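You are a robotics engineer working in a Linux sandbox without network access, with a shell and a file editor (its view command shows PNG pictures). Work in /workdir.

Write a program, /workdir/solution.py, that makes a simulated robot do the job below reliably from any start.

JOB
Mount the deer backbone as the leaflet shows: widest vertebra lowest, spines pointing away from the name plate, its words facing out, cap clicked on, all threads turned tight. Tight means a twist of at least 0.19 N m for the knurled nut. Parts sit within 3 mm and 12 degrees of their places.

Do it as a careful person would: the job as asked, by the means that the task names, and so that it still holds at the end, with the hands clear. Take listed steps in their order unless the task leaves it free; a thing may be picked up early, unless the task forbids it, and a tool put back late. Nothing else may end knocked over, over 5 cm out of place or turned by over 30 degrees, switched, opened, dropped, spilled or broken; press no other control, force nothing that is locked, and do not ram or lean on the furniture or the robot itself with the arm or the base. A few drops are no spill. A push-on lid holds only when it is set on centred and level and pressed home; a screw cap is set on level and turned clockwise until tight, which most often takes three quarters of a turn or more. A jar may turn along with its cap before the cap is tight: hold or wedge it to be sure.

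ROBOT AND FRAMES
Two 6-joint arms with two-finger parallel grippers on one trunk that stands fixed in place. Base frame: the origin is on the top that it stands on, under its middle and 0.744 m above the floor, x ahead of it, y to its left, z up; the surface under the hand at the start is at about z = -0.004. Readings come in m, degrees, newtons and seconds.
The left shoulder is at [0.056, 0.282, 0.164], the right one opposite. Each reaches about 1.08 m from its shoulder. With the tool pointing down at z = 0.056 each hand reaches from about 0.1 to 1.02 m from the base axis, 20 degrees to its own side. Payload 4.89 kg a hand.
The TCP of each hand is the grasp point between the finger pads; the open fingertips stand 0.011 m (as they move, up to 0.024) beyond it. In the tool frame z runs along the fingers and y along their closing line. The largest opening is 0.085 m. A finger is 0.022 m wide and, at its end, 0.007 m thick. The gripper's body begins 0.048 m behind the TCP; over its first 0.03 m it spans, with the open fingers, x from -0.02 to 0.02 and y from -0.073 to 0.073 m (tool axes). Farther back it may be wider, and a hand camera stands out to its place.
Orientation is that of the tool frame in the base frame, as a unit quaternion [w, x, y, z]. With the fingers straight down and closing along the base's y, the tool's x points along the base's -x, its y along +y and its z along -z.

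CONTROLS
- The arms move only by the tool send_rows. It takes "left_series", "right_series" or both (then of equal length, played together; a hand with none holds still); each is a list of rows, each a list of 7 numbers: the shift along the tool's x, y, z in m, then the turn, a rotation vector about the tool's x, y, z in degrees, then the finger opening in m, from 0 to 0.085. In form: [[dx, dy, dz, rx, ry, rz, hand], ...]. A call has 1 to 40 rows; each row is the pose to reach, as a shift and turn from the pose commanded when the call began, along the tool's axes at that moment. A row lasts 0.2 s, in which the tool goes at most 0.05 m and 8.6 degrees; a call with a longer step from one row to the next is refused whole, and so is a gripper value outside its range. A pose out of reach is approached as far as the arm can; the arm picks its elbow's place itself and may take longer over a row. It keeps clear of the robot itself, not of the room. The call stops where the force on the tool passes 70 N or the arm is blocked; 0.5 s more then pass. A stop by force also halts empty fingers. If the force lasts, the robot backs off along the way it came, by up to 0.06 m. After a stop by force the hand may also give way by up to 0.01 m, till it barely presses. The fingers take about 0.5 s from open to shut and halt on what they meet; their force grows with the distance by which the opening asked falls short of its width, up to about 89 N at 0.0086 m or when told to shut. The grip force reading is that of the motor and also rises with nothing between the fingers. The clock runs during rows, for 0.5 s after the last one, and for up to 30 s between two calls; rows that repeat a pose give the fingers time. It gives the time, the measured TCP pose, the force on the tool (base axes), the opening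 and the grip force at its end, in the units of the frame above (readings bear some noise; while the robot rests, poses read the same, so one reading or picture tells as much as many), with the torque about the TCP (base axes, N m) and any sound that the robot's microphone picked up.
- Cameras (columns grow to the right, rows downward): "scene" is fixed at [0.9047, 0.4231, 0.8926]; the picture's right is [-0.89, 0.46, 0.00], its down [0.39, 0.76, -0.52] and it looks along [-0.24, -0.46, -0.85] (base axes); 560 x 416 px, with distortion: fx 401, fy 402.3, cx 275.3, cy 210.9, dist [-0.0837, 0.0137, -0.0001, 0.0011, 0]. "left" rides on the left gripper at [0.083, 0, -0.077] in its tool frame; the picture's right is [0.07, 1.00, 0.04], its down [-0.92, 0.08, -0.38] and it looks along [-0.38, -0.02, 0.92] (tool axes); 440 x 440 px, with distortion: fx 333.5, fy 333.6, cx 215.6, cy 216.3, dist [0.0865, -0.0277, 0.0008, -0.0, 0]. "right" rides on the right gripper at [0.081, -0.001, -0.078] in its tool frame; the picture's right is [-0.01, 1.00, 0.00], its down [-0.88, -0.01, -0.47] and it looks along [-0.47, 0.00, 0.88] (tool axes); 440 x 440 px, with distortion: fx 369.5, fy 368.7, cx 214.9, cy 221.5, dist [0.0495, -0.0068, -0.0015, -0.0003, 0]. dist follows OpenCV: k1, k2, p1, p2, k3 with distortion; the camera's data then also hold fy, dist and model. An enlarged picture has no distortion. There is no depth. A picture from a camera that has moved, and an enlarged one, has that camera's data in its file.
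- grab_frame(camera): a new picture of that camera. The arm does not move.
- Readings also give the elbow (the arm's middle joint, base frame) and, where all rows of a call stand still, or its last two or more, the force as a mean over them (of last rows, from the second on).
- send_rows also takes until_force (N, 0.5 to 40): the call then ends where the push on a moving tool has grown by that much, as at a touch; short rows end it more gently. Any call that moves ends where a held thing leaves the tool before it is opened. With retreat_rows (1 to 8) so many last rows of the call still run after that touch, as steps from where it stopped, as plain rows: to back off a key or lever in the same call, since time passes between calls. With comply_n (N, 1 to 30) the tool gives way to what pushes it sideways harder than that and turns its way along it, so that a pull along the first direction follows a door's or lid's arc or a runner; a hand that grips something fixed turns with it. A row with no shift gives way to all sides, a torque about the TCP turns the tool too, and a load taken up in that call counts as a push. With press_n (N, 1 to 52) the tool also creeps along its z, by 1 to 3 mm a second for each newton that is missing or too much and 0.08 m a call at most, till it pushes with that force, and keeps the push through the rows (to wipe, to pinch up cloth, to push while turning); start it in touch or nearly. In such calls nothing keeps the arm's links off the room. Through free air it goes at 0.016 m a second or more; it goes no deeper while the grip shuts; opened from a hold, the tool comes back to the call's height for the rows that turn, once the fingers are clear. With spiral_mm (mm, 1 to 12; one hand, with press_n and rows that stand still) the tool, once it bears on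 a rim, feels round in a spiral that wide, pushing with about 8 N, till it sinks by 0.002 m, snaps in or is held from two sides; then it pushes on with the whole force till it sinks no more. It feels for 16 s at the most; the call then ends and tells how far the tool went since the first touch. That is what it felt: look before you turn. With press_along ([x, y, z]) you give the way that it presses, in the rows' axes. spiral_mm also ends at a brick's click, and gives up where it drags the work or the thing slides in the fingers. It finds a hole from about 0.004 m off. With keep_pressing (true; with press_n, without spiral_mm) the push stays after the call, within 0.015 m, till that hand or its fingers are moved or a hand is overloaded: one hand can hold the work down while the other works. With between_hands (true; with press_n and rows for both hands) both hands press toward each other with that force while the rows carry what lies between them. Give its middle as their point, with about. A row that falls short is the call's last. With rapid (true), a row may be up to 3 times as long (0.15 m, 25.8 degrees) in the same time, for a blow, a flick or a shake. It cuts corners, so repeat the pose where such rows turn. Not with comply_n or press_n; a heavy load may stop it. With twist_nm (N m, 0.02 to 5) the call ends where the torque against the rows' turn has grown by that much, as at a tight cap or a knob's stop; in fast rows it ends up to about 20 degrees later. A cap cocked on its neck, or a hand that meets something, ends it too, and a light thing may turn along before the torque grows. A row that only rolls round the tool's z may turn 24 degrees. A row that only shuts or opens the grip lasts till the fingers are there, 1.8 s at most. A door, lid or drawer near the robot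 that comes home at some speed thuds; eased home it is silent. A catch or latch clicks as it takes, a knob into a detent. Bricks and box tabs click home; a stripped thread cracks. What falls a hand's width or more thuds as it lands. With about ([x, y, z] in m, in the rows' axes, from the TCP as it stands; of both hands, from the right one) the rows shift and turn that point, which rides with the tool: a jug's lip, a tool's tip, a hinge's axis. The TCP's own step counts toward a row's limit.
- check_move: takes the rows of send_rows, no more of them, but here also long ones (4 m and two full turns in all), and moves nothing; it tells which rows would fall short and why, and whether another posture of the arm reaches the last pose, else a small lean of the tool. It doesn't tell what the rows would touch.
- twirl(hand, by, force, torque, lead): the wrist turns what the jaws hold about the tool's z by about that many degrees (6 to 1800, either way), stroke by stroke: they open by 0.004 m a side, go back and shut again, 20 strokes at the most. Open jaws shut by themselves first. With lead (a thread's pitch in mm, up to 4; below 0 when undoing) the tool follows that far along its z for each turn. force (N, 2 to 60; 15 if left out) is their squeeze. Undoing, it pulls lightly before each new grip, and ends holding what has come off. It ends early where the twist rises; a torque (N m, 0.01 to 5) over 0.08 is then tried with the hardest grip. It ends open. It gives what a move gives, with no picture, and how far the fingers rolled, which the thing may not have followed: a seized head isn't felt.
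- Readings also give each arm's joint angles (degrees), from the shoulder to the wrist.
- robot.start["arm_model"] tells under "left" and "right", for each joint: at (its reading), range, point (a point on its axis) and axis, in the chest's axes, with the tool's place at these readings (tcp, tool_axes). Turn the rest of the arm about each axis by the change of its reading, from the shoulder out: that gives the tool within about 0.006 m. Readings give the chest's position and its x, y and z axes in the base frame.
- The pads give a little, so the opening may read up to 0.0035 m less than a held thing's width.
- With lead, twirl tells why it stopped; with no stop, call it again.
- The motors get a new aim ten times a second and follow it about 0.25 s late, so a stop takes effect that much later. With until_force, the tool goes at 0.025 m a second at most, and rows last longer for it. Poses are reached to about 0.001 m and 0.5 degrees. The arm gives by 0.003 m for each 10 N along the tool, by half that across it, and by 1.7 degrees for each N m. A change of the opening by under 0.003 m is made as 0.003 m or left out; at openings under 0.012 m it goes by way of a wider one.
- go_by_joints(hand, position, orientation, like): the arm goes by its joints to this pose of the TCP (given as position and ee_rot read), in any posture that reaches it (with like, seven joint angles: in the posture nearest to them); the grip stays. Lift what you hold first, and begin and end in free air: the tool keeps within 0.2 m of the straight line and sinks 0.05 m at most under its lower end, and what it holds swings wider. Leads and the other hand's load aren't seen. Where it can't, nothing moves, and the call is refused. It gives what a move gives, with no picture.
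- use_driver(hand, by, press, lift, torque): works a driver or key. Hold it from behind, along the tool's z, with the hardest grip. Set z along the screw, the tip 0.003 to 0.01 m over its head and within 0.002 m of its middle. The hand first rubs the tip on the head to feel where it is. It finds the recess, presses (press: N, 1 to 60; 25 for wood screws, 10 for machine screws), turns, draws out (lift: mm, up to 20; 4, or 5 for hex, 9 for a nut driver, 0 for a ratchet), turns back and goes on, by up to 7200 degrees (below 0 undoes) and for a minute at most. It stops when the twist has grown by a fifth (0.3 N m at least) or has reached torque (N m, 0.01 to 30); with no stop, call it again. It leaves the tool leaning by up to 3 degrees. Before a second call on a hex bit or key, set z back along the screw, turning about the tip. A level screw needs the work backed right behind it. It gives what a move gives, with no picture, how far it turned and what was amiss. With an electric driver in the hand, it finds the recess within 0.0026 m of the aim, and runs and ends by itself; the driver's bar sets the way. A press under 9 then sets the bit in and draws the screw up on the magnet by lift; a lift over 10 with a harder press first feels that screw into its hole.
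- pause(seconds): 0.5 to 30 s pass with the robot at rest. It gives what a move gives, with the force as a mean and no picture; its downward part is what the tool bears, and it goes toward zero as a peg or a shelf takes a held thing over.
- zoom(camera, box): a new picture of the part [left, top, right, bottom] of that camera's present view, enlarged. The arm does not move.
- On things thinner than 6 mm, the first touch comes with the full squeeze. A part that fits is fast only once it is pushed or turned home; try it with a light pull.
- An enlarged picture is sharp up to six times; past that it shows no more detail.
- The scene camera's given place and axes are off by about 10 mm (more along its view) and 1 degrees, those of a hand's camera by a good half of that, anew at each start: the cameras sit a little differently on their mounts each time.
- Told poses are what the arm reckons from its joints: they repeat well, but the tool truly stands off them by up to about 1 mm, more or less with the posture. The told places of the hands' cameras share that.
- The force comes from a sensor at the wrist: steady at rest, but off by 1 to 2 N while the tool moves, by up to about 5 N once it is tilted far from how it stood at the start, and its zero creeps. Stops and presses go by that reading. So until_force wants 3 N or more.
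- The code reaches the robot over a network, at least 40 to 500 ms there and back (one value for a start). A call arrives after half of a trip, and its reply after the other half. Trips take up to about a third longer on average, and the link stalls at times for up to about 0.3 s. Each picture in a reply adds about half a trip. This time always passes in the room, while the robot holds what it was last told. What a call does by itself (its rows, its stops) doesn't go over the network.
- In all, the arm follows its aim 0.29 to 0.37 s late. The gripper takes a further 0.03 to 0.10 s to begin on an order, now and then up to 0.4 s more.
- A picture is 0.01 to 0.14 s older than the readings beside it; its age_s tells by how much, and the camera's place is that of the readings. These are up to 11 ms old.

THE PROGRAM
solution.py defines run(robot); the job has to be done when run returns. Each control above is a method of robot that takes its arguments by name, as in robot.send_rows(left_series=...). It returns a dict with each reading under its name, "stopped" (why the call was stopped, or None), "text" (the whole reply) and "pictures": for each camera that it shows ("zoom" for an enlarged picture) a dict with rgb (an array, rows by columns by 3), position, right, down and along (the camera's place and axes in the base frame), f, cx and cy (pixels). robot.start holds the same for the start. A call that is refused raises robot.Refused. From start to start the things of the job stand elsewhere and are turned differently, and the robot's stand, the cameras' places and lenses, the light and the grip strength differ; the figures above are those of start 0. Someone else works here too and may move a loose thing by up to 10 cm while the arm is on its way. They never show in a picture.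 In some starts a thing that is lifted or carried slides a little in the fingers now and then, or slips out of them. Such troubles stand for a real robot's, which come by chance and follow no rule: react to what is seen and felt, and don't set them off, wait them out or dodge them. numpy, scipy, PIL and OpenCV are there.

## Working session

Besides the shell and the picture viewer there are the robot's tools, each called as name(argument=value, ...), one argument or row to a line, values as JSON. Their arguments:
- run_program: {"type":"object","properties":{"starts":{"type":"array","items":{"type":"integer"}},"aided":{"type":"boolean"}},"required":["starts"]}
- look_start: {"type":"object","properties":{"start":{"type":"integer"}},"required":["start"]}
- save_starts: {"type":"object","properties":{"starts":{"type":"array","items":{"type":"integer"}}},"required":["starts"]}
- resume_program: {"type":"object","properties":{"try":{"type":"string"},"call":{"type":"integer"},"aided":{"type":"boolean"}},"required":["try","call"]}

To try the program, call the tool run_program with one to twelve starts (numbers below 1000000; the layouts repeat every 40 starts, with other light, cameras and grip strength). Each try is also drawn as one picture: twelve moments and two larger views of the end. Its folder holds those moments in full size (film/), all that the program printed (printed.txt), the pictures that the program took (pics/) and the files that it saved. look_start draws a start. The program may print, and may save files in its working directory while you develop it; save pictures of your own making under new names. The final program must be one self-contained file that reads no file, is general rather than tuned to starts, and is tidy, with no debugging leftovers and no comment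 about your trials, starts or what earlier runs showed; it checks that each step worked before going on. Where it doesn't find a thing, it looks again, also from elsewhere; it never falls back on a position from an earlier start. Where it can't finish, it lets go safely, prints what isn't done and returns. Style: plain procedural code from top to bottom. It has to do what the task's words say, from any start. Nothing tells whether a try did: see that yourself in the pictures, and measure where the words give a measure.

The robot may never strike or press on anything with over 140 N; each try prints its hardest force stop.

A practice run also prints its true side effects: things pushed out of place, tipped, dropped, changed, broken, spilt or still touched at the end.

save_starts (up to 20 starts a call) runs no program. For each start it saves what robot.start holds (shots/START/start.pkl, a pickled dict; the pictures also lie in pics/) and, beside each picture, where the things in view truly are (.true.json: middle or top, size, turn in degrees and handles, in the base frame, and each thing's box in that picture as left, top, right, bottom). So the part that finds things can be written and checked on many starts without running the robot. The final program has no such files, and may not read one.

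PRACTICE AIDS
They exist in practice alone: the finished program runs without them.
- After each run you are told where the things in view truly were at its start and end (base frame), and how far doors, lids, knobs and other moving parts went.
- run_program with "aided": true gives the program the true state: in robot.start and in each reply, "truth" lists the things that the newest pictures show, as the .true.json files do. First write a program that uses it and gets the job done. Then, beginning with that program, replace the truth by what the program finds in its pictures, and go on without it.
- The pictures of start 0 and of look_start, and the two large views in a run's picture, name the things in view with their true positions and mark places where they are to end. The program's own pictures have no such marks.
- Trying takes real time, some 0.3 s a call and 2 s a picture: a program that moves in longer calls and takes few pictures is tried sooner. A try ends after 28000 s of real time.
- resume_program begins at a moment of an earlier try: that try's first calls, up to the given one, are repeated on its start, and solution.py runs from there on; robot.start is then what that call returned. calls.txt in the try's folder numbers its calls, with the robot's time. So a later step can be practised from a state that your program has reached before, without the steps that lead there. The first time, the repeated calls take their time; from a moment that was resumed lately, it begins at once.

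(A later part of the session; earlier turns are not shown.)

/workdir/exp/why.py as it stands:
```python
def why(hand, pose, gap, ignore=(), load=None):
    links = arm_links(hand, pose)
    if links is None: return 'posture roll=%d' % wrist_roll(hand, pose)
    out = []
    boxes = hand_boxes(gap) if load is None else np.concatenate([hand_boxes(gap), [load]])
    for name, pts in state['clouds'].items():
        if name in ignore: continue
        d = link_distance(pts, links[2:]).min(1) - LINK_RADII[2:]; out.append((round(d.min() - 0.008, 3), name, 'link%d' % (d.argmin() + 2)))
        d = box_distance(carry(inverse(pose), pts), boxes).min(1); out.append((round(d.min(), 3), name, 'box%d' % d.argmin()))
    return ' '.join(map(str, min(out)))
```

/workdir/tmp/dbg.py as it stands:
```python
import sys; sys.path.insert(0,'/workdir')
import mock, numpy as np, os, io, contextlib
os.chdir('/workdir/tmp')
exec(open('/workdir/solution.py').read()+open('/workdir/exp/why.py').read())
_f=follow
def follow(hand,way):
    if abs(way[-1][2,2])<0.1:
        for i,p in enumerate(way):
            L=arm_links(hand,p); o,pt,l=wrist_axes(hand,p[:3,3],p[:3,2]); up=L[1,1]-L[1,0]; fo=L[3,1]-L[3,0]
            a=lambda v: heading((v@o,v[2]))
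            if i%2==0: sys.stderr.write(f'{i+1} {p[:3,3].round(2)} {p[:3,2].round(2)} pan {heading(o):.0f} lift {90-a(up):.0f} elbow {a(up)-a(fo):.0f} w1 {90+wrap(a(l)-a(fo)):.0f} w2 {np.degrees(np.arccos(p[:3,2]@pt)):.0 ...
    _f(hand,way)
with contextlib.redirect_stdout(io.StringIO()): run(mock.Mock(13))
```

```bash
cd /workdir && cat src/g_survey.py src/h_plan.py
```

```text
# ---------------------------------------------------------------- getting to know the place

STACK = [name for number in range(1, 7) for name in (f'vertebra {number}', f'cork disc {number}')][:-1] + ['nut']
PARTS = STACK + ['cap', 'name plate']


def wake_up(robot):
    start = robot.start
    state.clear()
    state.update(robot=robot, read={key: value for key, value in start.items() if key.startswith(HANDS)},
                 board_z=0.005, scale=1.0, load=dict.fromkeys(HANDS), lens={}, mount={}, correction={}, stand_z={})
    state['shoulder'] = {hand: np.add(start['chest position'], start['arm_model'][hand]['point'][0]) for hand in HANDS}
    state['aim'] = {hand: tool(hand) for hand in HANDS}
    state['gap'] = dict.fromkeys(HANDS, WIDE_OPEN)
    for hand in HANDS:
        state['lens'][hand] = start['pictures'].get(hand) or call('grab_frame', camera=hand)['pictures'][hand]
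        state['mount'][hand] = inverse(tool(hand)) @ told_camera(state['lens'][hand])
        state['correction'][hand] = np.eye(4)
    things.clear()
    for number, name in enumerate(PARTS + ['stand', 'holder', 'board', 'leaflet']):
        kind = {'vertebra': 'bone', 'cork': 'disc', 'name': 'plate'}.get(name.split()[0], name)
        things[name] = {'name': name, 'kind': kind, 'rank': number // 2, 'pose': None, 'mounted': False,
                        'failed': [], 'movable': ['leaflet']}


def lose(thing, near=None):
    """Forget where a thing is, but for where to look first."""
    if near is not None or thing['pose'] is not None:
        thing['last'] = np.r_[(centre(thing) if near is None else near)[:2], state['board_z']]
    for other in things.values():
        if other is thing or other['mounted'] and thing['kind'] == 'stand':
            other['pose'] = None


def note(found):
    """Give the places of what was recognised to the things that fit, unless something else is known to be there."""
    news = False
    for _, model, pose in found:
        kind, point = model['kind'], centre(model, pose)
        there = {other['kind'] for other in placed() if np.linalg.norm((centre(other) - point)[:2]) < 0.016}
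        fitting = [thing for thing in things.values() if thing['kind'] == kind and not thing['mounted']
                   and (thing['rank'] == model['rank'] if kind == 'bone' else thing['pose'] is None)]
        if fitting and all({kind, other} in ({'plate', 'holder'}, {'disc', 'pedestal'}) for other in there):
            put(fitting[0], pose)
            news = True
    return news


def put(thing, pose):
    """Note a thing's pose. The stand takes along what is on it; a round thing that leans is rolled till its x is level."""
    if thing['kind'] == 'stand':
        for part, place in riders(pose):
            part['pose'] = place
    elif thing['kind'] in ROUND and 1 < lean(pose[:3, 2]) < 179:
        level = unit(cross(EZ, pose[:3, 2]))
        pose = frame(np.column_stack([level, cross(pose[:3, 2], level), pose[:3, 2]]), pose[:3, 3])
    thing['pose'] = pose


def riders(stand_pose):
    """The mounted parts, with their poses."""
    return [(part, stand_pose @ seat(part)) for part in things.values() if part['mounted']]


def seat(part):
    """Where a part belongs, in the stand's frame."""
    if part['kind'] == 'plate':
        return shift(0, SLOT_Y * state['scale'], SLOT_FLOOR * state['scale'])
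    if part['kind'] == 'cap':
        return shift(z=(ROD_TOP - CAP_LOOSE) * state['scale'])
    return shift(z=COLLAR_TOP * state['scale'] + sum(size(things[name])[2] for name in STACK[:STACK.index(part['name'])]))


def rod_tip():
    return carry(things['stand']['pose'], [0, 0, ROD_TOP * state['scale']])


def overview():
    """Find the board and the leaflet from high above, with the upper arms drawn back."""
    views = []
    for swerve in (15, -15, 45):
        for hand in HANDS:
            swing = SIDE[hand] * heading(wrist_axes(hand, tool(hand)[:3, 3], -EZ)[0])
            place = waiting_pose(hand, swing, height=0.4)[:3, 3] + 0.07 * EX
            slide(hand, hand_down(place, SIDE[hand] * (90 - swerve)))
            views.append(take(hand))
        things['board']['pose'] = find_board(views)
        if things['board']['pose'] is not None:
            things['leaflet']['pose'] = find_leaflet(views)
        if things['leaflet']['pose'] is not None:
            return views
    raise Trouble('the board and the leaflet were not both found')


def explained(view, pixel):
    """Whether a known thing lies at this pixel."""
    for thing in placed():
        distances = np.linalg.norm(project(view, cloud_of(thing, thing['pose'])[:, :3]) - pixel, axis=1)
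        if distances.min() < KINDS[thing['kind']][2] * pixels_per_metre(view, centre(thing)):
            if thing['kind'] not in ('holder', 'pedestal'):
                return True
    return False


def scan(view, point, wanted):
    """Enlarge what strikes the eye in this view near the point, and note what it turns out to be."""
    stand, kinds, radius = things['stand'], ['bone', 'disc', 'nut', 'cap', 'plate', 'holder'], 0.075
    pixels = [pixel for pixel in spots(view) if np.linalg.norm(on_level(view, pixel, point[2]) - point) < 0.3]
    if stand['pose'] is None:
        kinds, radius = ['stand'], 0.11
        pixels.sort(key=lambda pixel: -matches(stand, resting_poses(stand, view, pixel), view, 0.03, 2 * MM)[0][0])
    fruitless = 0
    for pixel in pixels:
        if fruitless < 6 and any(thing['pose'] is None for thing in wanted) and not explained(view, pixel):
            spot = on_level(view, pixel, state['board_z'] + 0.015)
            close = take(view['hand'], spot, radius)
            fruitless += not note(recognise(kinds, close, project(close, spot), 0.035))


def lookouts(wanted):
    """Where to look for these things: point, distance, slants and azimuths of the camera."""
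    board, anywhere = things['board']['pose'], range(0, 360, 20)
    thirds = sorted((carry(board, [x, 0, 0]) for x in (0, -0.28, 0.28)), key=lambda point: -point[1])
    lasts = [thing['last'] for thing in wanted if 'last' in thing]
    for point in lasts + (thirds[1:2] if things['stand']['pose'] is None else []) + thirds:
        yield point, 0.48, (0, 15, 30), anywhere
    for side in (-90, 90):
        if things['name plate']['pose'] is None and things['holder']['pose'] is not None:
            azimuth = heading(things['holder']['pose'][:3, 0]) + side
            yield centre(things['holder']), 0.38, (28, 20), [azimuth + swerve for swerve in (-30, -15, 0, 15, 30)]
    for azimuth, point in itertools.product((180, 60, 300), lasts + thirds):
        yield point, 0.42, (25, 15), range(azimuth - 40, azimuth + 41, 20)


def search(*names):
    """Look for these things, from ever new places, till all are found. Gives the views."""
    wanted, views = [things[name] for name in names], []
    for point, distance, slants, azimuths in lookouts(wanted):
        if all(thing['pose'] is not None for thing in wanted):
            break
        for hand in sorted(HANDS, key=lambda hand: hand not in state['stand_z']):
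            state['gap'][hand] = WIDE_OPEN
            view = look(hand, point, None, distance, slants, azimuths)
            if view:
                views.append(view)
                scan(view, point, wanted)
                break
    missing = [thing['name'] for thing in wanted if thing['pose'] is None]
    if missing:
        raise Trouble('not found: ' + ', '.join(missing))
    return views


def calibrate(hand):
    """Look at the stand from all round. That tells where the hand's camera truly sits and, the first time, the scale."""
    stand, first = things['stand'], not state['stand_z']
    tip, foot = rod_tip(), stand['pose'][:3, 3] + 0.02 * EZ
    state['gap'][hand] = WIDE_OPEN
    wide, close = [look(hand, foot, 0.1, 0.42)], []
    for roll, tilts in ((-125, (0, -18, 18)), (-35, (-20, 20, 0)), (55, (0, 18, -18)), (145, (20, -20, 0))):
        azimuth = heading(rolled_pose(hand, tip + 0.05 * EZ, -EZ, roll)[:3, 0])
        if travel(hand, [viewpoint(hand, tip, 0.16, 21 - 0.6 * tilt, azimuth + swerve, tilt)
                         for tilt in tilts for swerve in (0, -20, 20, -40, 40)], 0.015):
            wide += [take(hand), take(hand, foot, 0.09)]
            close.append(take(hand, tip - 0.015 * EZ, 0.03))
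    wide, before = [view for view in wide if view], (state['correction'][hand], state['scale'])
    pose = stand['pose']
    for views, reach in ((wide, 0.02), (wide, 0.004), (wide + close, 0.004)):
        pose, support = fit(stand, pose, views, (0.01, 0.01, 0.01, 0, 0, 2), reach, riders(pose), [hand], 0.02 * first)
    if len(close) < 3 or np.median(support) < SEEN:
        state['correction'][hand], state['scale'] = before
        lose(stand)
        raise Trouble('the stand could not be measured')
    put(stand, pose)
    state['stand_z'][hand] = pose[2, 3]
    if first:
        state['board_z'] = things['board']['pose'][2, 3] = pose[2, 3]


def survey():
    """Find everything."""
    views = overview()
    for hand in HANDS * 2:
        try:
            views += search('stand')
            calibrate(hand)
            break
        except Trouble as trouble:
            print('Trying again:', trouble)
    else:
        raise Trouble('the stand could not be measured')
    things['board']['pose'] = refit_board(views, 0.02)
    views = [view for view in views + search(*PARTS) if view['hand'] == hand]
    things['board']['pose'] = refit_board(views, 0.01)
    pose = find_leaflet(views, things['leaflet']['pose'])
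    things['leaflet']['pose'] = things['leaflet']['home'] = things['leaflet']['pose'] if pose is None else pose


def refit_board(views, reach):
    board = things['board']
    pose, support = fit(board, board['pose'], [green_patch(view) for view in views], (reach, reach, 0, 0, 0, 100 * reach), reach)
    return pose if support.max() > SEEN else board['pose']


# ---------------------------------------------------------------- choosing a hand and a grasp

def grasps(part):
    """The ways to hold a part, cheapest first. Each gives the tool's pose in the part's frame.

    A grasp is 'final' if the part can be mounted in it; the others only serve to set it down in a better place.
    """
    kind, (width, depth, height) = part['kind'], size(part)
    all_round = range(0, 360, 15)
    # Where the pads touch, the width there, azimuths, tilts, final tilts, and how far the fingertips go past in mm.
    families = {
        'bone': [(shift(*middle(part)), depth, (0, 180), (0, 25, -25, 45, -45), (0,), (height / 2 / MM - 3, 6)),
                 (shift(z=height - 2.5 * MM), 0.027 * state['scale'], (60, 90, 120, 240, 270, 300),
                  (0, 20, -20, 40, -40), (), (4, 1))],
        'disc': [(shift(z=height / 2), width, all_round, (0, 20, -20), (0,), (6, 3.5, 1.2))],
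        'nut': [(shift(z=0.63 * height), width, all_round, (0, 18, -18, 36, -36, 50, -50), (0,), (5.5, 3.5, 2))],
        'cap': [(shift(z=0.45 * height), width, range(0, 360, 30), (-90, -70, -55, -110, 90, 70, 110),
                 (-90, -70, -55), (5.5, 3.5, 2)),
                (shift(z=height / 2) @ turn(EX, -90), height, (0, 180), (0,), (), (5.5, 3.5))],
        'plate': [(shift(z=0.75 * height), width, (-90, 90), (-25, -32, -18, -40, 0, 15, -10, 25, 55), (-25, -32, -18, -40, 55), (7, 2))],
    }[kind]
    options = []
    for touch, span, azimuths, tilts, finals, bites in families:
        for azimuth, tilt, bite, aside, play in itertools.product(azimuths, tilts, bites, (0, 4, -4, 7, -7), (13, 7)):
            pose = touch @ hand_down((0, 0, 0), azimuth, tilt) @ shift(aside * MM, 0, bite * MM - fingertip(span))
            cost = 0.3 * tilts.index(tilt) + 0.8 * bites.index(bite) + 0.25 * abs(aside) + (play < 10) + 2 * (not finals)
            options.append({'pose': pose, 'width': span, 'gap': span + play * MM, 'cost': cost,
                            'final': tilt in finals and (kind != 'plate' or azimuth * tilt > 0)})
    return sorted(options, key=lambda grasp: grasp['cost'])


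def floor_room(part, pose, grasp):
    """How far the fingertips stay above the board or the table while they close on the part at this pose."""
    points = cloud_of(part, pose)[:, :3]
    error = (points[:, 2] - ground(points, -MM)).min()
    tips = [line([-0.011, y, fingertip(gap)], [0.011, y, fingertip(gap)], 0.004)
            for gap in (grasp['gap'], grasp['width']) for side in (-1, 1) for y in side * (gap / 2 + np.array([0, 0.0075]))]
    tips = carry(pose @ grasp['pose'], np.vstack(tips))
    return (tips[:, 2] - ground(tips, 2 * MM)).min() - (error if abs(error) < 3.5 * MM else 0)


def above(pose, height):
    """A tool pose raised between its own fingers: upward, but not along the line on which they close."""
    return shift(*height * unit(EZ - pose[2, 1] * pose[:3, 1])) @ pose


def strain(hand, poses, gap, cloud):
    """How awkward these poses are for the arm; infinite where one is not possible. The leaflet could be moved."""
    room = min(clearance(hand, pose, gap, cloud) for pose in poses)
    roll = abs(wrist_roll(hand, poses[0]))
    if room < 1.5 * MM or roll > ROLL_LIMIT - 9:
        return np.inf
    reach = np.linalg.norm(poses[0][:2, 3] - state['shoulder'][hand][:2])
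    return (max(0, 5 - room / MM) / 2 + (roll / 160) ** 2 / 2 + 6 * max(0, reach - 0.65) + 0.3 * (hand not in state['stand_z'])
            + 3 * hinders(things['leaflet']['pose'], hand, poses))


def hinders(leaflet_pose, hand, poses):
    cloud = cloud_of(things['leaflet'], leaflet_pose)
    return any(-1 < clearance(hand, pose, 0.06, cloud) < 1.5 * MM for pose in poses)


def entry(part):
    """Where a part first meets the rod or the slot, in the stand's frame."""
    return shift(*state['scale'] * np.array([0, SLOT_Y, SLOT_TOP] if part['kind'] == 'plate' else [0, 0, ROD_TOP]))


def way_down(part, grasp_pose):
    """How far the hand can take a part down from its entry: to its seat, or till the rod nears the palm."""
    way = entry(part)[2, 3] - seat(part)[2, 3]
    if part['name'] not in STACK:
        return way
    overhang = max(0, fingertip(size(part)[1]) - grasp_pose[2, 3] + 1.5 * MM)
    return min(way - overhang - (NUT_THREAD + MM) * (part['kind'] == 'nut'), 0.043 + grasp_pose[2, 3])


def spying(part, pose):
    """From the tool's pose at the entry, a pose from which its camera sees both the part and its goal."""
    aside = {'plate': 0.0, 'cap': 0.0}.get(part['kind'], -0.028) * pose[:3, 0] * [1, 1, 0]
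    aside -= {'bone': 0.018, 'plate': 0.005}.get(part['kind'], 0) * things['stand']['pose'][:3, 1]
    return shift(*(aside + (0.022 if part['kind'] == 'plate' else 0.014) * EZ)) @ pose


def mounting_poses(part, grasp_pose, spin):
    pose = things['stand']['pose'] @ entry(part) @ turn(EZ, spin) @ grasp_pose
    return [shift(z=-way_down(part, grasp_pose)) @ pose, spying(part, pose)]


def picking_poses(pose, grasp):
    return [pose @ grasp['pose'], above(pose @ grasp['pose'], 0.06)]


def picking_cost(hand, part, pose, grasp, cloud):
    poses = picking_poses(pose, grasp)
    if lean(-poses[0][:3, 2]) > 65 or abs(poses[0][2, 1]) > 0.4 or floor_room(part, pose, grasp) < 1.4 * MM:
        return np.inf
    failures = sum(hand == earlier and apart(tried, grasp['pose'])[1] < 20 for earlier, tried in part['failed'])
    return grasp['cost'] + 1.5 * failures + strain(hand, poses, grasp['gap'], np.vstack([cloud, cloud_of(part, pose)]))


def mounting_plan(part, pose, endings):
    """The best way to take the part from this pose straight to the stand; None if there is none."""
    cloud, best = obstacles(part['name'], *part['movable']), None
    at_stand = obstacles(*PARTS, *part['movable'], 'stand') if part['name'] in STACK else cloud
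    for (number, grasp), hand in itertools.product(enumerate(grasps(part)), HANDS):
        limit = best['cost'] if best else 30
        cost = picking_cost(hand, part, pose, grasp, cloud) if grasp['final'] and grasp['cost'] < limit else np.inf
        if cost >= limit:
            continue
        if (number, hand) not in endings:
            endings[number, hand] = min((strain(hand, mounting_poses(part, grasp['pose'], spin), grasp['gap'], at_stand), spin)
                                        for spin in range(0, 360 if part['kind'] in ROUND else 1, 20))
        ending, spin = endings[number, hand]
        if cost + ending < limit:
            best = {'cost': cost + ending, 'hand': hand, 'grasp': grasp, 'spin': spin,
                    'poses': picking_poses(pose, grasp) + mounting_poses(part, grasp['pose'], spin)}
    return best


def free_rests(part, near):
    """Poses in which the part could lie on the board, in the roomiest places near a point."""
    board, cloud = things['board'], obstacles(part['name'])
    places = carry(board['pose'], [[x, y, 0] for x in np.arange(-0.32, 0.33, 0.04) for y in (-0.08, -0.04, 0, 0.04, 0.08)])
    room = (cdist(places[:, :2], cloud[:, :2]) - cloud[:, 3] - 0.3 * np.minimum(cloud[:, 2], 0.25)).min(1)
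    order = np.argsort(0.15 * np.linalg.norm(places - near, axis=1) - np.minimum(room, 0.1))
    rest = turn(EX, RESTS[part['kind']][0][0]) @ shift(*-middle(part))
    rest, chosen = shift(z=-cloud_of(part, rest)[:, 2].min()) @ rest, []
    for place in places[order][room[order] > max(size(part)) / 2 + 0.012]:
        if len(chosen) < 4 and all(np.linalg.norm(place - other) > 0.1 for other in chosen):
            chosen.append(place)
    return [[upright(place, yaw) @ rest for yaw in range(0, 360, 30)] for place in chosen]


def moving_plan(part, endings):
    """A way to set the part down where it can be taken better; None if there is none."""
    cloud = obstacles(part['name'], *part['movable'])
    picks = ((picking_cost(hand, part, part['pose'], grasp, cloud), hand, grasp) for grasp in grasps(part) for hand in HANDS)
    picks = sorted(itertools.islice((pick for pick in picks if pick[0] < 30), 40), key=lambda pick: pick[0])
    for rests in free_rests(part, centre(part)) if picks else []:
        best = None
        for rest in rests:
            onward = mounting_plan(part, rest, endings)
            for cost, hand, grasp in picks if onward else []:
                limit = best['cost'] if best else 60
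                cost += 4 + onward['cost']
                cost += picking_cost(hand, part, rest, grasp, cloud) - grasp['cost'] if cost < limit else 0
                if cost < limit:
                    best = {'cost': cost, 'hand': hand, 'grasp': grasp, 'rest': rest,
                            'poses': picking_poses(part['pose'], grasp) + picking_poses(rest, grasp)}
        if best:
            return best
    return None


def make_plan(part):
    endings = {}
    plans = [mounting_plan(part, part['pose'], endings)]
    if not plans[0] or plans[0]['cost'] > 12:
        plans.append(moving_plan(part, endings))
    if not any(plans):
        raise Trouble(f"no hand can take the {part['name']} where it lies")
    return min(filter(None, plans), key=lambda plan: plan['cost'])
```

```bash
cd /workdir && cat src/i_leaflet.py src/j_work.py
```

```text
# ---------------------------------------------------------------- the leaflet, which may stand in an arm's way

def leaflet_path(goal):
    start = things['leaflet']['pose']
    swing, count = wrap(heading(goal[:3, 0]) - heading(start[:3, 0])), 2 + int(apart(start, goal)[0] / 0.025)
    return [upright(start[:3, 3] * (1 - s) + goal[:3, 3] * s, heading(start[:3, 0]) + swing * s) for s in np.linspace(0, 1, count)]


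def leaflet_room(pose, cloud):
    """How far the leaflet, with the foot plate behind it, keeps from the board and from everything else."""
    corners = rectangle(0.42, 0.193, 0, 0.0965)
    foot = carry(pose, np.vstack([line(a, b, 0.02) for a, b in zip(corners, np.roll(corners, 1, 0))]))
    rim = carry(pose, line([-0.21, 0.15, 0.263], [0.21, 0.15, 0.263], 0.02))
    return min(beyond_board(foot).min(), cloud_distance(balls(np.vstack([foot, rim]), 0.0), cloud))


def leaflet_grip(path):
    """A hand and a grasp on the top edge that can take the leaflet along the path; None if there are none."""
    rest = obstacles('leaflet')
    scenes = [np.vstack([rest, cloud_of(things['leaflet'], pose)]) for pose in path]
    holds = sorted(itertools.product((0, 0.06, -0.06, 0.12, -0.12, 0.18, -0.18), (0, 20, 40, -20)),
                   key=lambda hold: abs(hold[0]) + abs(hold[1]) / 400)
    for room, (x, tilt), hand, azimuth in itertools.product((0.012, 0.004), holds, HANDS, (0, 180)):
        grasp = shift(x, 0.15, 0.263) @ turn(EX, -30) @ hand_down((0, 0, 0), azimuth, tilt) @ shift(z=0.004)
        poses = [pose @ grasp for pose in path] + [pose @ grasp @ shift(z=-0.05) for pose in (path[0], path[-1])]
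        if all(clearance(hand, pose, 0.04, scene) > room for pose, scene in zip(poses, scenes + [scenes[0], scenes[-1]])):
            coming = np.vstack([arm_cloud(hand, pose) for pose in poses])
            if waiting_places(OTHER[hand], coming, np.vstack(scenes)):
                return hand, grasp, coming, np.vstack(scenes)
    return None


def measure_leaflet():
    """Look at the leaflet's two lower corners."""
    leaflet, views = things['leaflet'], []
    for x in (-0.15, 0.15):
        point, front = carry(leaflet['pose'], [x, 0.03, 0.05]), heading(-leaflet['pose'][:3, 1])
        for hand in sorted(HANDS, key=lambda hand: hand not in state['stand_z']):
            state['gap'][hand] = WIDE_OPEN
            view = look(hand, point, None, 0.55, (15, 30, 42), front + np.arange(-80, 81, 20))
            if view:
                views.append(view)
                break
    pose = find_leaflet(views, leaflet['pose']) if views else None
    if pose is None:
        raise Trouble('the leaflet is not where it was')
    leaflet['pose'] = pose


def move_leaflet(goal):
    """Slide the leaflet to the goal by its top edge."""
    leaflet = things['leaflet']
    path = leaflet_path(goal)
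    grip = leaflet_grip(path)
    if grip is None:
        raise Trouble('no hand can take the leaflet')
    hand, grasp, coming, sweep = grip
    state['gap'][hand] = 0.04
    if not (make_way(OTHER[hand], coming, sweep) and go(hand, path[0] @ grasp @ shift(z=-0.05))):
        raise Trouble('there is no free way to the leaflet')
    try:
        if slide(hand, path[0] @ grasp, 0.005, until_force=4)['stopped']:
            raise Trouble('the fingers met something on their way to the leaflet')
        set_gap(hand, 0.0)
        way = [state['aim'][hand]] + [shift(z=3 * MM) @ pose @ grasp for pose in path] + [path[-1] @ grasp]
        play(hand, [pose for a, b in itertools.pairwise(way) for pose in between(hand, a, b, 0.013)])
        pose = tool(hand) @ inverse(grasp)
        leaflet['pose'] = upright([*pose[:2, 3], goal[2, 3]], heading(pose[:3, 0]))
    finally:
        set_gap(hand, 0.04)
        slide(hand, state['aim'][hand] @ shift(z=-0.05), 0.02)
        measure_leaflet()


def leaflet_refuge(plan):
    """A place behind the board where the leaflet is out of this plan's way and hinders the rest least; else None."""
    leaflet, board, cloud = things['leaflet'], things['board']['pose'], obstacles('leaflet')
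    later = [mounting_plan(part, part['pose'], {}) for part in placed() if part['name'] in PARTS and not part['mounted']]
    yaw = heading(leaflet['home'][:3, 0])
    yaws = yaw, yaw + wrap(2 * (heading(board[:3, 0]) - yaw)) / 2
    least, options = min(0.01, leaflet_room(leaflet['pose'], cloud) - 2 * MM), []
    for x, y, yaw in itertools.product(np.arange(-0.2, 0.29, 0.04), (-0.06, -0.04, -0.02, 0, 0.02), yaws):
        pose = upright(carry(upright(leaflet['home'][:3, 3], yaws[1]), [x, y, 0]), yaw)
        if (leaflet_room(pose, cloud) > 0.012 and not hinders(pose, plan['hand'], plan['poses'])
                and all(leaflet_room(step, cloud) > least for step in leaflet_path(pose))):
            nearby = [pose @ shift(*offset) for offset in ring(0.015, 0, 4)]
            hindrance = [np.mean([hinders(near, each['hand'], each['poses']) for near in nearby]) for each in [plan] + later if each]
            if hindrance[0] < 0.3:
                options.append((3 * hindrance[0] + sum(hindrance) + apart(pose, leaflet['pose'])[0], pose))
    for _, pose in sorted(options, key=lambda option: option[0])[:8]:
        if leaflet_grip(leaflet_path(pose)):
            return pose
    return None


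# ---------------------------------------------------------------- picking up and setting down

SQUEEZE = 5 * MM


def is_holding(hand):
    return opening(hand) > state['gap'][hand] + 1.5 * MM


def view_radius(part):
    return max(size(part)) / 2 + 0.02


def look_closely(hand, part, azimuth):
    """Find the part anew from above, and the board's edge if it lies near."""
    point, radius = centre(part), view_radius(part) + 0.005
    state['gap'][hand] = WIDE_OPEN
    view = look(hand, point, radius, 0.23, (0,), (azimuth,)) or look(hand, point, radius, 0.23) or look(hand, point, radius, 0.42)
    if view is None:
        raise Trouble(f"the hand cannot get over the {part['name']}")
    if beyond_board(point) > -0.02:
        things['board']['pose'] = refit_board([take(hand)], 0.004)
    lose(part)
    note(recognise([part['kind']], view, project(view, point), 0.025))
    if part['pose'] is None:
        raise Trouble(f"the {part['name']} is not where it was")
    return view


def measure_hold(hand, part, guess):
    """The part's pose in the tool's frame, from a picture of it between the fingers."""
    radius = max(size(part)[0 if part['kind'] == 'plate' else 1:]) / 2 + 0.013
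    view = take(hand, centre(part, tool(hand) @ guess), radius)
    view['told'] = inverse(view['tool']) @ view['told']
    pose, support = fit(part, guess, [view], (3 * MM, 1 * MM, 2 * MM, 6, 8, 6), 0.007)
    pose, support = fit(part, pose, [view], (3 * MM, 1 * MM, 2 * MM, 6, 8, 6))
    if support[0] < 0.35:
        raise Trouble(f"the {part['name']} is not between the fingers")
    if part['name'] in STACK and np.degrees(np.linalg.norm(pose[:3, 2] - guess[:3, 2])) < 2:
        level = shift(*(centre(part, pose) - centre(part, guess))) @ guess
        pose, support = fit(part, level, [view], (2 * MM, 1 * MM, 1 * MM, 0, 0, 6))
    return pose


def pick_up(hand, part, grasp, top_view):
    """Take the part and lift it. Gives its pose in the tool's frame."""
    state['gap'][hand] = grasp['gap']
    travel_to(hand, above(part['pose'] @ grasp['pose'], 0.06))
    pose, support = settle(part, part['pose'], [top_view, take(hand, centre(part), view_radius(part))], 0.004)
    if support[1] < 0.4:
        lose(part)
        raise Trouble(f"the {part['name']} is not where it was")
    part['pose'], goal = pose, pose @ grasp['pose']
    if clearance(hand, goal, grasp['gap'], obstacles(part['name'])) < 0.3 * MM or floor_room(part, pose, grasp) < 0.3 * MM:
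        raise Trouble(f"there is no room for the fingers round the {part['name']}")
    pinpoint(hand, above(goal, 0.035))
    slide(hand, above(goal, 5 * MM), 0.004, until_force=4)['stopped'] or slide(hand, goal, 0.0015, until_force=4)
    if apart(tool(hand), goal)[0] > 3 * MM:
        raise Trouble(f"the fingers met something on their way to the {part['name']}")
    expected = inverse(tool(hand)) @ pose
    held = measure_hold(hand, part, expected)
    if np.linalg.norm(centre(part, held) - centre(part, expected)) > 4 * MM:
        raise Trouble(f"the {part['name']} has moved")
    set_gap(hand, grasp['width'] - SQUEEZE)
    if not is_holding(hand) or opening(hand) > grasp['width'] + 3 * MM:
        raise Trouble(f"the fingers did not close on the {part['name']} properly")
    held = shift(y=-centre(part, held)[1] + centre(part, inverse(grasp['pose']))[1]) @ held
    points = cloud_of(part, held)[:, :3]
    state['load'][hand] = np.array([points.min(0), points.max(0)])
    lose(part)
    if slide(hand, above(goal, 0.06), 0.015)['stopped'] or not is_holding(hand):
        raise Trouble(f"the {part['name']} did not come along")
    return held


def let_go(hand, gap, rise):
    set_gap(hand, gap)
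    state['load'][hand] = None
    slide(hand, above(state['aim'][hand], rise), 0.02)


def set_down(hand, part, grasp, held, rest):
    travel_to(hand, shift(z=0.04) @ rest @ inverse(held))
    held = measure_hold(hand, part, held)
    goal = rest @ inverse(held)
    slide(hand, shift(z=4 * MM) @ goal, 0.005, until_force=4)
    slide(hand, shift(z=-4 * MM) @ goal, 0.6 * MM, until_force=3)
    put(part, rest)
    let_go(hand, grasp['gap'], 0.06)


def set_aside(hand, part, grasp):
    """Put a part that could not be mounted back on the board."""
    cloud = obstacles()
    rests = [rest for place in free_rests(part, tool(hand)[:3, 3]) for rest in place
             if strain(hand, picking_poses(rest, grasp), grasp['gap'], cloud) < 3]
    if not rests:
        raise Trouble(f"there is no place to put the {part['name']} down")
    set_down(hand, part, grasp, inverse(grasp['pose']), min(rests, key=lambda rest: effort(hand, rest @ grasp['pose'])))


# ---------------------------------------------------------------- mounting

def measure_stand(hand, point, radius, others=()):
    """Fit the stand to pictures of its slate and of the place that matters now, which has the last word."""
    stand, others = things['stand'], riders(things['stand']['pose']) + list(others)
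    pose = upright([*stand['pose'][:2, 3], state['stand_z'][hand]], heading(stand['pose'][:3, 0]))
    views = [take(hand, point, radius), take(hand, pose[:3, 3] + 0.02 * EZ, 0.1)]
    pose, support = fit(stand, pose, views, (5 * MM, 5 * MM, 0.4 * MM, 0, 0, 4), 0.01, others)
    if support.max() < 0.4:
        lose(stand)
        raise Trouble('the stand is not where it was')
    pose, support = fit(stand, pose, views[:1], (1 * MM, 1 * MM, 0.3 * MM, 0, 0, 0.3), 0.0, others)
    put(stand, pose)


def measure_nut(hand, others=()):
    """Place the stand by the nut on its rod. Gives how far the nut is above its seat."""
    nut, stand = things['nut'], things['stand']
    view = take(hand, rod_tip() - 0.012 * EZ, 0.032)
    pose, support = fit(nut, nut['pose'], [view], (2 * MM, 2 * MM, 2 * MM, 0, 0, 0), 0.008, [(stand, stand['pose']), *others])
    if support[0] < 0.3:
        lose(stand)
        raise Trouble('the stand is not where it was')
    offset = pose[:3, 3] - nut['pose'][:3, 3]
    put(stand, shift(*offset[:2]) @ stand['pose'])
    return offset[2]


def line_up(hand, part, held, spin):
    """Measure the part in the hand and its goal. Gives the tool's pose at the entry, and the part's in the tool."""
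    held, rise = measure_hold(hand, part, held), 0.0
    in_hand = [(part, tool(hand) @ held)]
    if part['kind'] == 'cap':
        rise = measure_nut(hand, in_hand)
    elif part['kind'] == 'plate':
        measure_stand(hand, (things['stand']['pose'] @ entry(part))[:3, 3], 0.05, in_hand)
    else:
        measure_stand(hand, rod_tip() - 0.015 * EZ, 0.025, in_hand)
    return shift(z=rise) @ things['stand']['pose'] @ entry(part) @ turn(EZ, spin) @ inverse(held), held


def insert(hand, part, held, spin):
    """Bring the part over the rod or the slot and take it down, feeling for the opening if it doesn't go in at once."""
    for x, y in ((0, 0), (0, 0), (0, 1), (0, -1), (1, 0), (-1, 0)):
        travel_to(hand, spying(part, things['stand']['pose'] @ entry(part) @ turn(EZ, spin) @ inverse(held)))
        goal, held = line_up(hand, part, held, spin)
        goal = shift(*things['stand']['pose'][:3, :2] @ [x, y] * (0.9 if part['kind'] == 'plate' else 1.5) * MM) @ goal
        way = way_down(part, inverse(held))
        slide(hand, shift(z=0.012) @ goal, 0.015)
        pinpoint(hand, shift(z=2.5 * MM) @ goal)
        if not slide(hand, shift(z=-6 * MM) @ goal, 0.8 * MM, until_force=3.5)['stopped']:
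            slide(hand, shift(z=-way - 2 * MM * (part['name'] not in STACK)) @ goal, min(3 * MM, way / 9), until_force=5)
        depth = goal[2, 3] - tool(hand)[2, 3]
        if not is_holding(hand):
            raise Trouble(f"the {part['name']} slipped from the fingers")
        if depth > 4 * MM:
            before, held = held, measure_hold(hand, part, held)
            depth -= (tool(hand) @ held)[2, 3] - (tool(hand) @ before)[2, 3]
            if depth > min(0.6 * way, 0.02) and apart(before, held)[1] < 12:
                return depth
        slide(hand, shift(z=goal[2, 3] + 0.012 - tool(hand)[2, 3]) @ state['aim'][hand], 0.005)
    raise Trouble(f"the {part['name']} would not go on")


def check_seat(hand, part):
    """How far a part is above its seat, and how well it is seen there."""
    stand, pose = things['stand'], things['stand']['pose'] @ seat(part)
    view = take(hand, centre(part, pose), view_radius(part))
    found, support = fit(part, pose, [view], (0.7 * MM, 0.7 * MM, 3 * MM, 1, 1, 4), 0.004, [(stand, stand['pose'])])
    return found[2, 3] - pose[2, 3], support[0]


def try_mounting(part):
    """One try at a part. It may only get as far as a better place on the board."""
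    if things['stand']['pose'] is None:
        search('stand')
    if part['pose'] is None:
        search(part['name'])
    plan = make_plan(part)
    hand = plan['hand']
    if hinders(things['leaflet']['pose'], hand, plan['poses']):
        refuge = leaflet_refuge(plan)
        return part['movable'].clear() if refuge is None else move_leaflet(refuge)
    if hand not in state['stand_z']:
        calibrate(hand)
    view = look_closely(hand, part, heading(plan['poses'][0][:3, 0]))
    plan = make_plan(part)
    grasp = plan['grasp']
    if plan['hand'] != hand or hinders(things['leaflet']['pose'], hand, plan['poses']):
        return
    try:
        held = pick_up(hand, part, grasp, view)
        if 'rest' in plan:
            return set_down(hand, part, grasp, held, plan['rest'])
        depth = insert(hand, part, held, plan['spin'])
    except Trouble:
        part['failed'].append((hand, grasp['pose']))
        if state['load'][hand] is not None and is_holding(hand):
            set_aside(hand, part, grasp)
        else:
            if state['load'][hand] is not None:
                lose(part, tool(hand)[:3, 3])
            let_go(hand, grasp['gap'], 0.06)
        raise
    let_go(hand, grasp['gap'], depth + 0.02)
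    part['mounted'], part['pose'] = True, things['stand']['pose'] @ seat(part)
    check_seat(hand, part)


def persist(step, done, tries=7):
    """Repeat a step till it has worked."""
    trouble = 'it did not work out'
    for _ in range(tries):
        try:
            step()
        except Trouble as error:
            trouble = str(error)
            print('Trying again:', trouble)
        if done():
            return
    raise Trouble(trouble)


# ---------------------------------------------------------------- tightening the nut and clicking the cap on

def over_rod(hand, z, roll):
    return rolled_pose(hand, np.r_[rod_tip()[:2], z], -EZ, roll)


def hover_over_rod(gap, height, roll):
    """Bring the nearest hand that can work there over the rod, and measure the stand. Gives that hand."""
    if things['stand']['pose'] is None:
        search('stand')
    for hand in sorted(state['stand_z'], key=lambda hand: np.linalg.norm(tool(hand)[:3, 3] - rod_tip())):
        state['gap'][hand] = WIDE_OPEN
        if not hinders(things['leaflet']['pose'], hand, [over_rod(hand, rod_tip()[2], 0)]) and travel(
                hand, [over_rod(hand, rod_tip()[2] + height, roll)]):
            measure_stand(hand, rod_tip() - 0.015 * EZ, 0.025)
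            state['gap'][hand] = gap
            return hand
    raise Trouble('no hand can get over the rod')


def twist(hand):
    return state['read'][hand + '_ft_torque'][2]


def bear_down(hand, newtons, free_force, way):
    """Press down till the hand pushes so hard, has sunk this way or hears a click. Tells whether it heard one."""
    floor = tool(hand)[2, 3] - way
    for _ in range(60):
        missing = newtons - (force(hand)[2] - free_force)
        if missing < 1 or tool(hand)[2, 3] < floor:
            break
        aim = shift(z=-np.clip(GIVE * missing, 0.8 * MM, 2 * MM)) @ state['aim'][hand]
        heard, state['aim'][hand] = slide(hand, aim).get('heard'), aim
        if 'click' in str(heard):
            return True
    return False


def tighten_nut():
    """Spin the nut down stroke by stroke, then bear on it, so that the stand stays put, and turn it tight."""
    nut, end = things['nut'], ROLL_LIMIT - 7
    width = size(nut)[0]
    hand = hover_over_rod(width + 9 * MM, 0.045, -end)
    z = things['stand']['pose'][2, 3] + seat(nut)[2, 3] + 4 * MM + fingertip(width)
    try:
        pinpoint(hand, over_rod(hand, z + 0.025, -end))
        if slide(hand, over_rod(hand, z, -end), 0.004, until_force=4)['stopped']:
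            raise Trouble('the fingers met something on their way to the nut')
        for _ in range(16):
            pinpoint(hand, over_rod(hand, z, -end))
            set_gap(hand, width - 4 * MM)
            if not is_holding(hand):
                raise Trouble('the nut is not between the fingers')
            seated = roll_by(hand, 2 * end, twist_nm=0.1)['stopped']
            set_gap(hand, width + 9 * MM)
            roll_by(hand, -end - wrist_roll(hand, tool(hand)))
            if seated:
                break
        free_force, free_twist = force(hand)[2], twist(hand)
        set_gap(hand, width - 8 * MM)
        level = state['aim'][hand][2, 3]
        bear_down(hand, 18, free_force, 3 * MM)
        twists = [0.0]
        while len(twists) < 50 and min(twists[-2:]) < TIGHT:
            roll_by(hand, 6 if twists[-1] < TIGHT else 2)
            twists.append(abs(twist(hand) - free_twist))
        roll_by(hand, -1)
        slide(hand, shift(z=level - state['aim'][hand][2, 3]) @ state['aim'][hand], 0.003)
    finally:
        let_go(hand, width + 0.02, 0.045)
    nut['tight'] = min(twists[-2:]) >= TIGHT and abs(measure_nut(hand)) < 2.5 * MM
    lose(things['stand'])


def click_cap():
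    """Press the cap home with the tip of a shut finger."""
    cap = things['cap']
    hand = hover_over_rod(0.0, 0.06, 0)
    measure_nut(hand, [(cap, cap['pose'])])
    top = cap['pose'][2, 3] + size(cap)[2] + fingertip(0)
    set_gap(hand, 0.0)
    pinpoint(hand, over_rod(hand, top + 8 * MM, 0) @ shift(y=3.5 * MM))
    free_force = force(hand)[2]
    slide(hand, shift(z=-0.02) @ state['aim'][hand], 1.5 * MM, until_force=4)
    cap['clicked'] = bear_down(hand, 58, free_force, 0.012)
    bear_down(hand, 15, free_force, 2 * MM)
    slide(hand, over_rod(hand, top + 0.03, 0) @ shift(y=3.5 * MM), 0.008)
    set_gap(hand, WIDE_OPEN)
    check_seat(hand, cap)


# ---------------------------------------------------------------- the job

def run(robot):
    wake_up(robot)
    try:
        survey()
        for part in map(things.get, PARTS):
            persist(lambda: try_mounting(part), lambda: part['mounted'])
            if part['kind'] == 'nut':
                persist(tighten_nut, lambda: part.get('tight'), 3)
            if part['kind'] == 'cap':
                persist(click_cap, lambda: part.get('clicked'), 2)
    except Trouble as trouble:
        print('Giving up:', trouble)
    try:
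        if 'home' in things['leaflet']:
            measure_leaflet()
            if apart(things['leaflet']['pose'], things['leaflet']['home'])[0] > 0.02:
                move_leaflet(things['leaflet']['home'])
    except Trouble as trouble:
        print('The leaflet is not back in its place:', trouble)
    print('Not mounted:', [name for name in PARTS if not things[name]['mounted']])
```

```bash
cd /workdir && cat exp/dbg.py; ls runs | tail -20; ls runs/016_start0; cat all.sh; cat ed.py
```

```text
# ---------------------------------------------------------------- development log
import pickle, time, traceback
np.set_printoptions(precision=2, suppress=True, linewidth=200)
DBG = {'views': [], 'lines': [], 't': 0.0, 'truth': None, 'depth': 0, 'stack': [], 'calls': 0, 'fits': []}


def say(*a):
    DBG['lines'].append(f"{DBG['t']:7.1f} c{DBG['calls']:<4d}" + '  ' * DBG['depth'] + ' '.join(map(str, a)))
    with open('log.txt', 'a') as f:
        f.write(DBG['lines'][-1] + '\n')


def brief(x):
    if isinstance(x, np.ndarray) and x.shape == (4, 4):
        return f'<{x[0,3]*1000:.1f} {x[1,3]*1000:.1f} {x[2,3]*1000:.1f} y{heading(x[:3,0]):.1f} l{lean(x[:3,2]):.1f}>'
    if isinstance(x, dict):
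        if 'rgb' in x: return f"view{x.get('n')}"
        if 'kind' in x: return x.get('name') or f"{x['kind']}{x['rank']}"
        return '{' + ' '.join(f'{k}={brief(v)}' for k, v in x.items() if k != 'poses') + '}'
    if isinstance(x, (list, tuple)): return '[' + ' '.join(brief(v) for v in x[:4]) + (' ..]' if len(x) > 4 else ']')
    if isinstance(x, (float, np.floating)): return f'{x:.4f}'
    if isinstance(x, np.ndarray): return str(x.round(4).tolist()) if x.size < 20 else f'array{x.shape}'
    return str(x)


_call = call
def call(name, **a):
    DBG['calls'] += 1
    r = _call(name, **a)
    if r.get('truth') and r.get('pictures'): DBG['truth'] = r['truth']
    DBG['t'] = r.get('t', DBG['t'])
    if name == 'send_rows':
        h = 'left' if 'left_series' in a else 'right'
        say('.', h[0], len(a[h + '_series']), {k: v for k, v in a.items() if 'series' not in k} or '', brief(tool(h)), f"g{state['gap'][h]*1000:.1f}/{opening(h)*1000:.1f}",
            'G', r[h + '_grip_force'], 'F', r[h + '_wrist_force'], 'Q', r[h + '_ft_torque'][2], r.get('heard') or '', (r['stopped'] or '')[:70],
            {k: v for k, v in r.items() if not k.startswith(('left_', 'right_', 'chest', 'stopped')) and 'joints allow' not in k and k not in ('t', 'text', 'pictures', 'truth', 'heard')} or '')
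    return r


_take = take
def take(*a, **k):
    v = _take(*a, **k)
    v['n'] = len(DBG['views'])
    keep = {key: v[key] for key in ('hand', 'f', 'told', 'centre', 'tool', 'gap', 'n')}
    keep.update(png=cv2.imencode('.png', v['rgb'])[1], tag='/'.join(DBG['stack'][-2:]), truth=DBG['truth'], t=DBG['t'], scale=state['scale'],
                correction=dict(state['correction']), board_z=state['board_z'], stand_z=dict(state['stand_z']),
                things={n: {**t, 'failed': list(t.get('failed', []))} for n, t in things.items()})
    DBG['views'].append(keep)
    return v


_fit = fit
def fit(thing, guess, views, doubt, reach=0.0, others=(), *a, **k):
    r = _fit(thing, guess, views, doubt, reach, others, *a, **k)
    if not {'recognise', 'find_leaflet'} & set(DBG['stack']):
        say('fit', brief(thing), [v['n'] for v in views], brief(guess), '->', brief(r[0]), r[1].round(2))
        DBG['fits'].append(dict(thing={'kind': thing['kind'], 'rank': thing['rank']}, guess=guess, pose=r[0], support=r[1], views=[v['n'] for v in views], by=DBG['stack'][-1],
                                doubt=doubt, reach=reach, others=[({'kind': t['kind'], 'rank': t['rank']}, p) for t, p in others]))
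    return r


def traced(name):
    inner = globals()[name]
    def outer(*a, **k):
        say(name, *map(brief, a)); DBG['depth'] += 1; DBG['stack'].append(name); cpu = time.process_time()
        try:
            r = inner(*a, **k)
            say('=', name, brief(r), f'cpu {time.process_time() - cpu:.1f}')
            return r
        except Trouble as e:
            say('TROUBLE', e)
            raise
        finally:
            DBG['depth'] -= 1; DBG['stack'].pop()
    globals()[name] = outer


for _n in '''overview find_board find_leaflet search scan recognise calibrate survey refit_board make_plan moving_plan measure_leaflet move_leaflet leaflet_refuge look_closely
    measure_hold pick_up set_down set_aside measure_stand measure_nut line_up insert check_seat try_mounting hover_over_rod bear_down tighten_nut click_cap press_on press_plate
    seat_offset is_seated finish'''.split():
    if _n in globals(): traced(_n)

_run = run
def run(robot):
    open('log.txt', 'w').close()
    try:
        _run(robot)
    except Exception:
        print(traceback.format_exc()[-1500:])
    finally:
        pickle.dump({k: DBG[k] for k in ('views', 'fits')}, open('log.pkl', 'wb'))
        print('t', DBG['t'], 'calls', DBG['calls'], 'views', len(DBG['views']), 'cpu', round(time.process_time()))
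010_start12
011_start1
011_start12
011_start13
011_start18
011_start3
011_start4
011_start5
011_start7
011_start8
012_start13
013_start0
014_start12
015_start12
016_start0
016_start13
016_start2
016_start3
016_start4
016_start7
calls.txt
film
film.png
log.pkl
log.txt
pics
printed.txt
solution.py
#!/bin/bash
# all.sh starts... : oracle mock on two cores
cd /workdir; export OMP_NUM_THREADS=1
printf '%s\n' "$@" | xargs -P2 -I{} sh -c 'OR=${OR-1} python sim.py {} > tmp/out{}.txt 2>&1'
for s in "$@"; do grep -v '^t ' tmp/out$s.txt | grep -v 'Not mounted: \[\]' | uniq -c | cut -c1-170; done
import glob
def rep(old,new,count=1):
    hits=[f for f in sorted(glob.glob('/workdir/src/*.py')) if old in open(f).read()]
    n=sum(open(f).read().count(old) for f in hits)
    assert n==count or (count==0 and n>0),(n,old)
    for f in hits:
        s=open(f).read(); open(f,'w').write(s.replace(old,new))
def redef(name,new):
    import re
    for f in sorted(glob.glob('/workdir/src/*.py')):
        s=open(f).read(); m=re.search(r'^def '+name+r'\(.*?(?=\n\n\n|\n?\Z)',s,re.S|re.M)
        if m:
            new=new.strip('\n'); open(f,'w').write(s[:m.start()]+new+s[m.end()+(0 if new else 3):]); return
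    raise KeyError(name)
```

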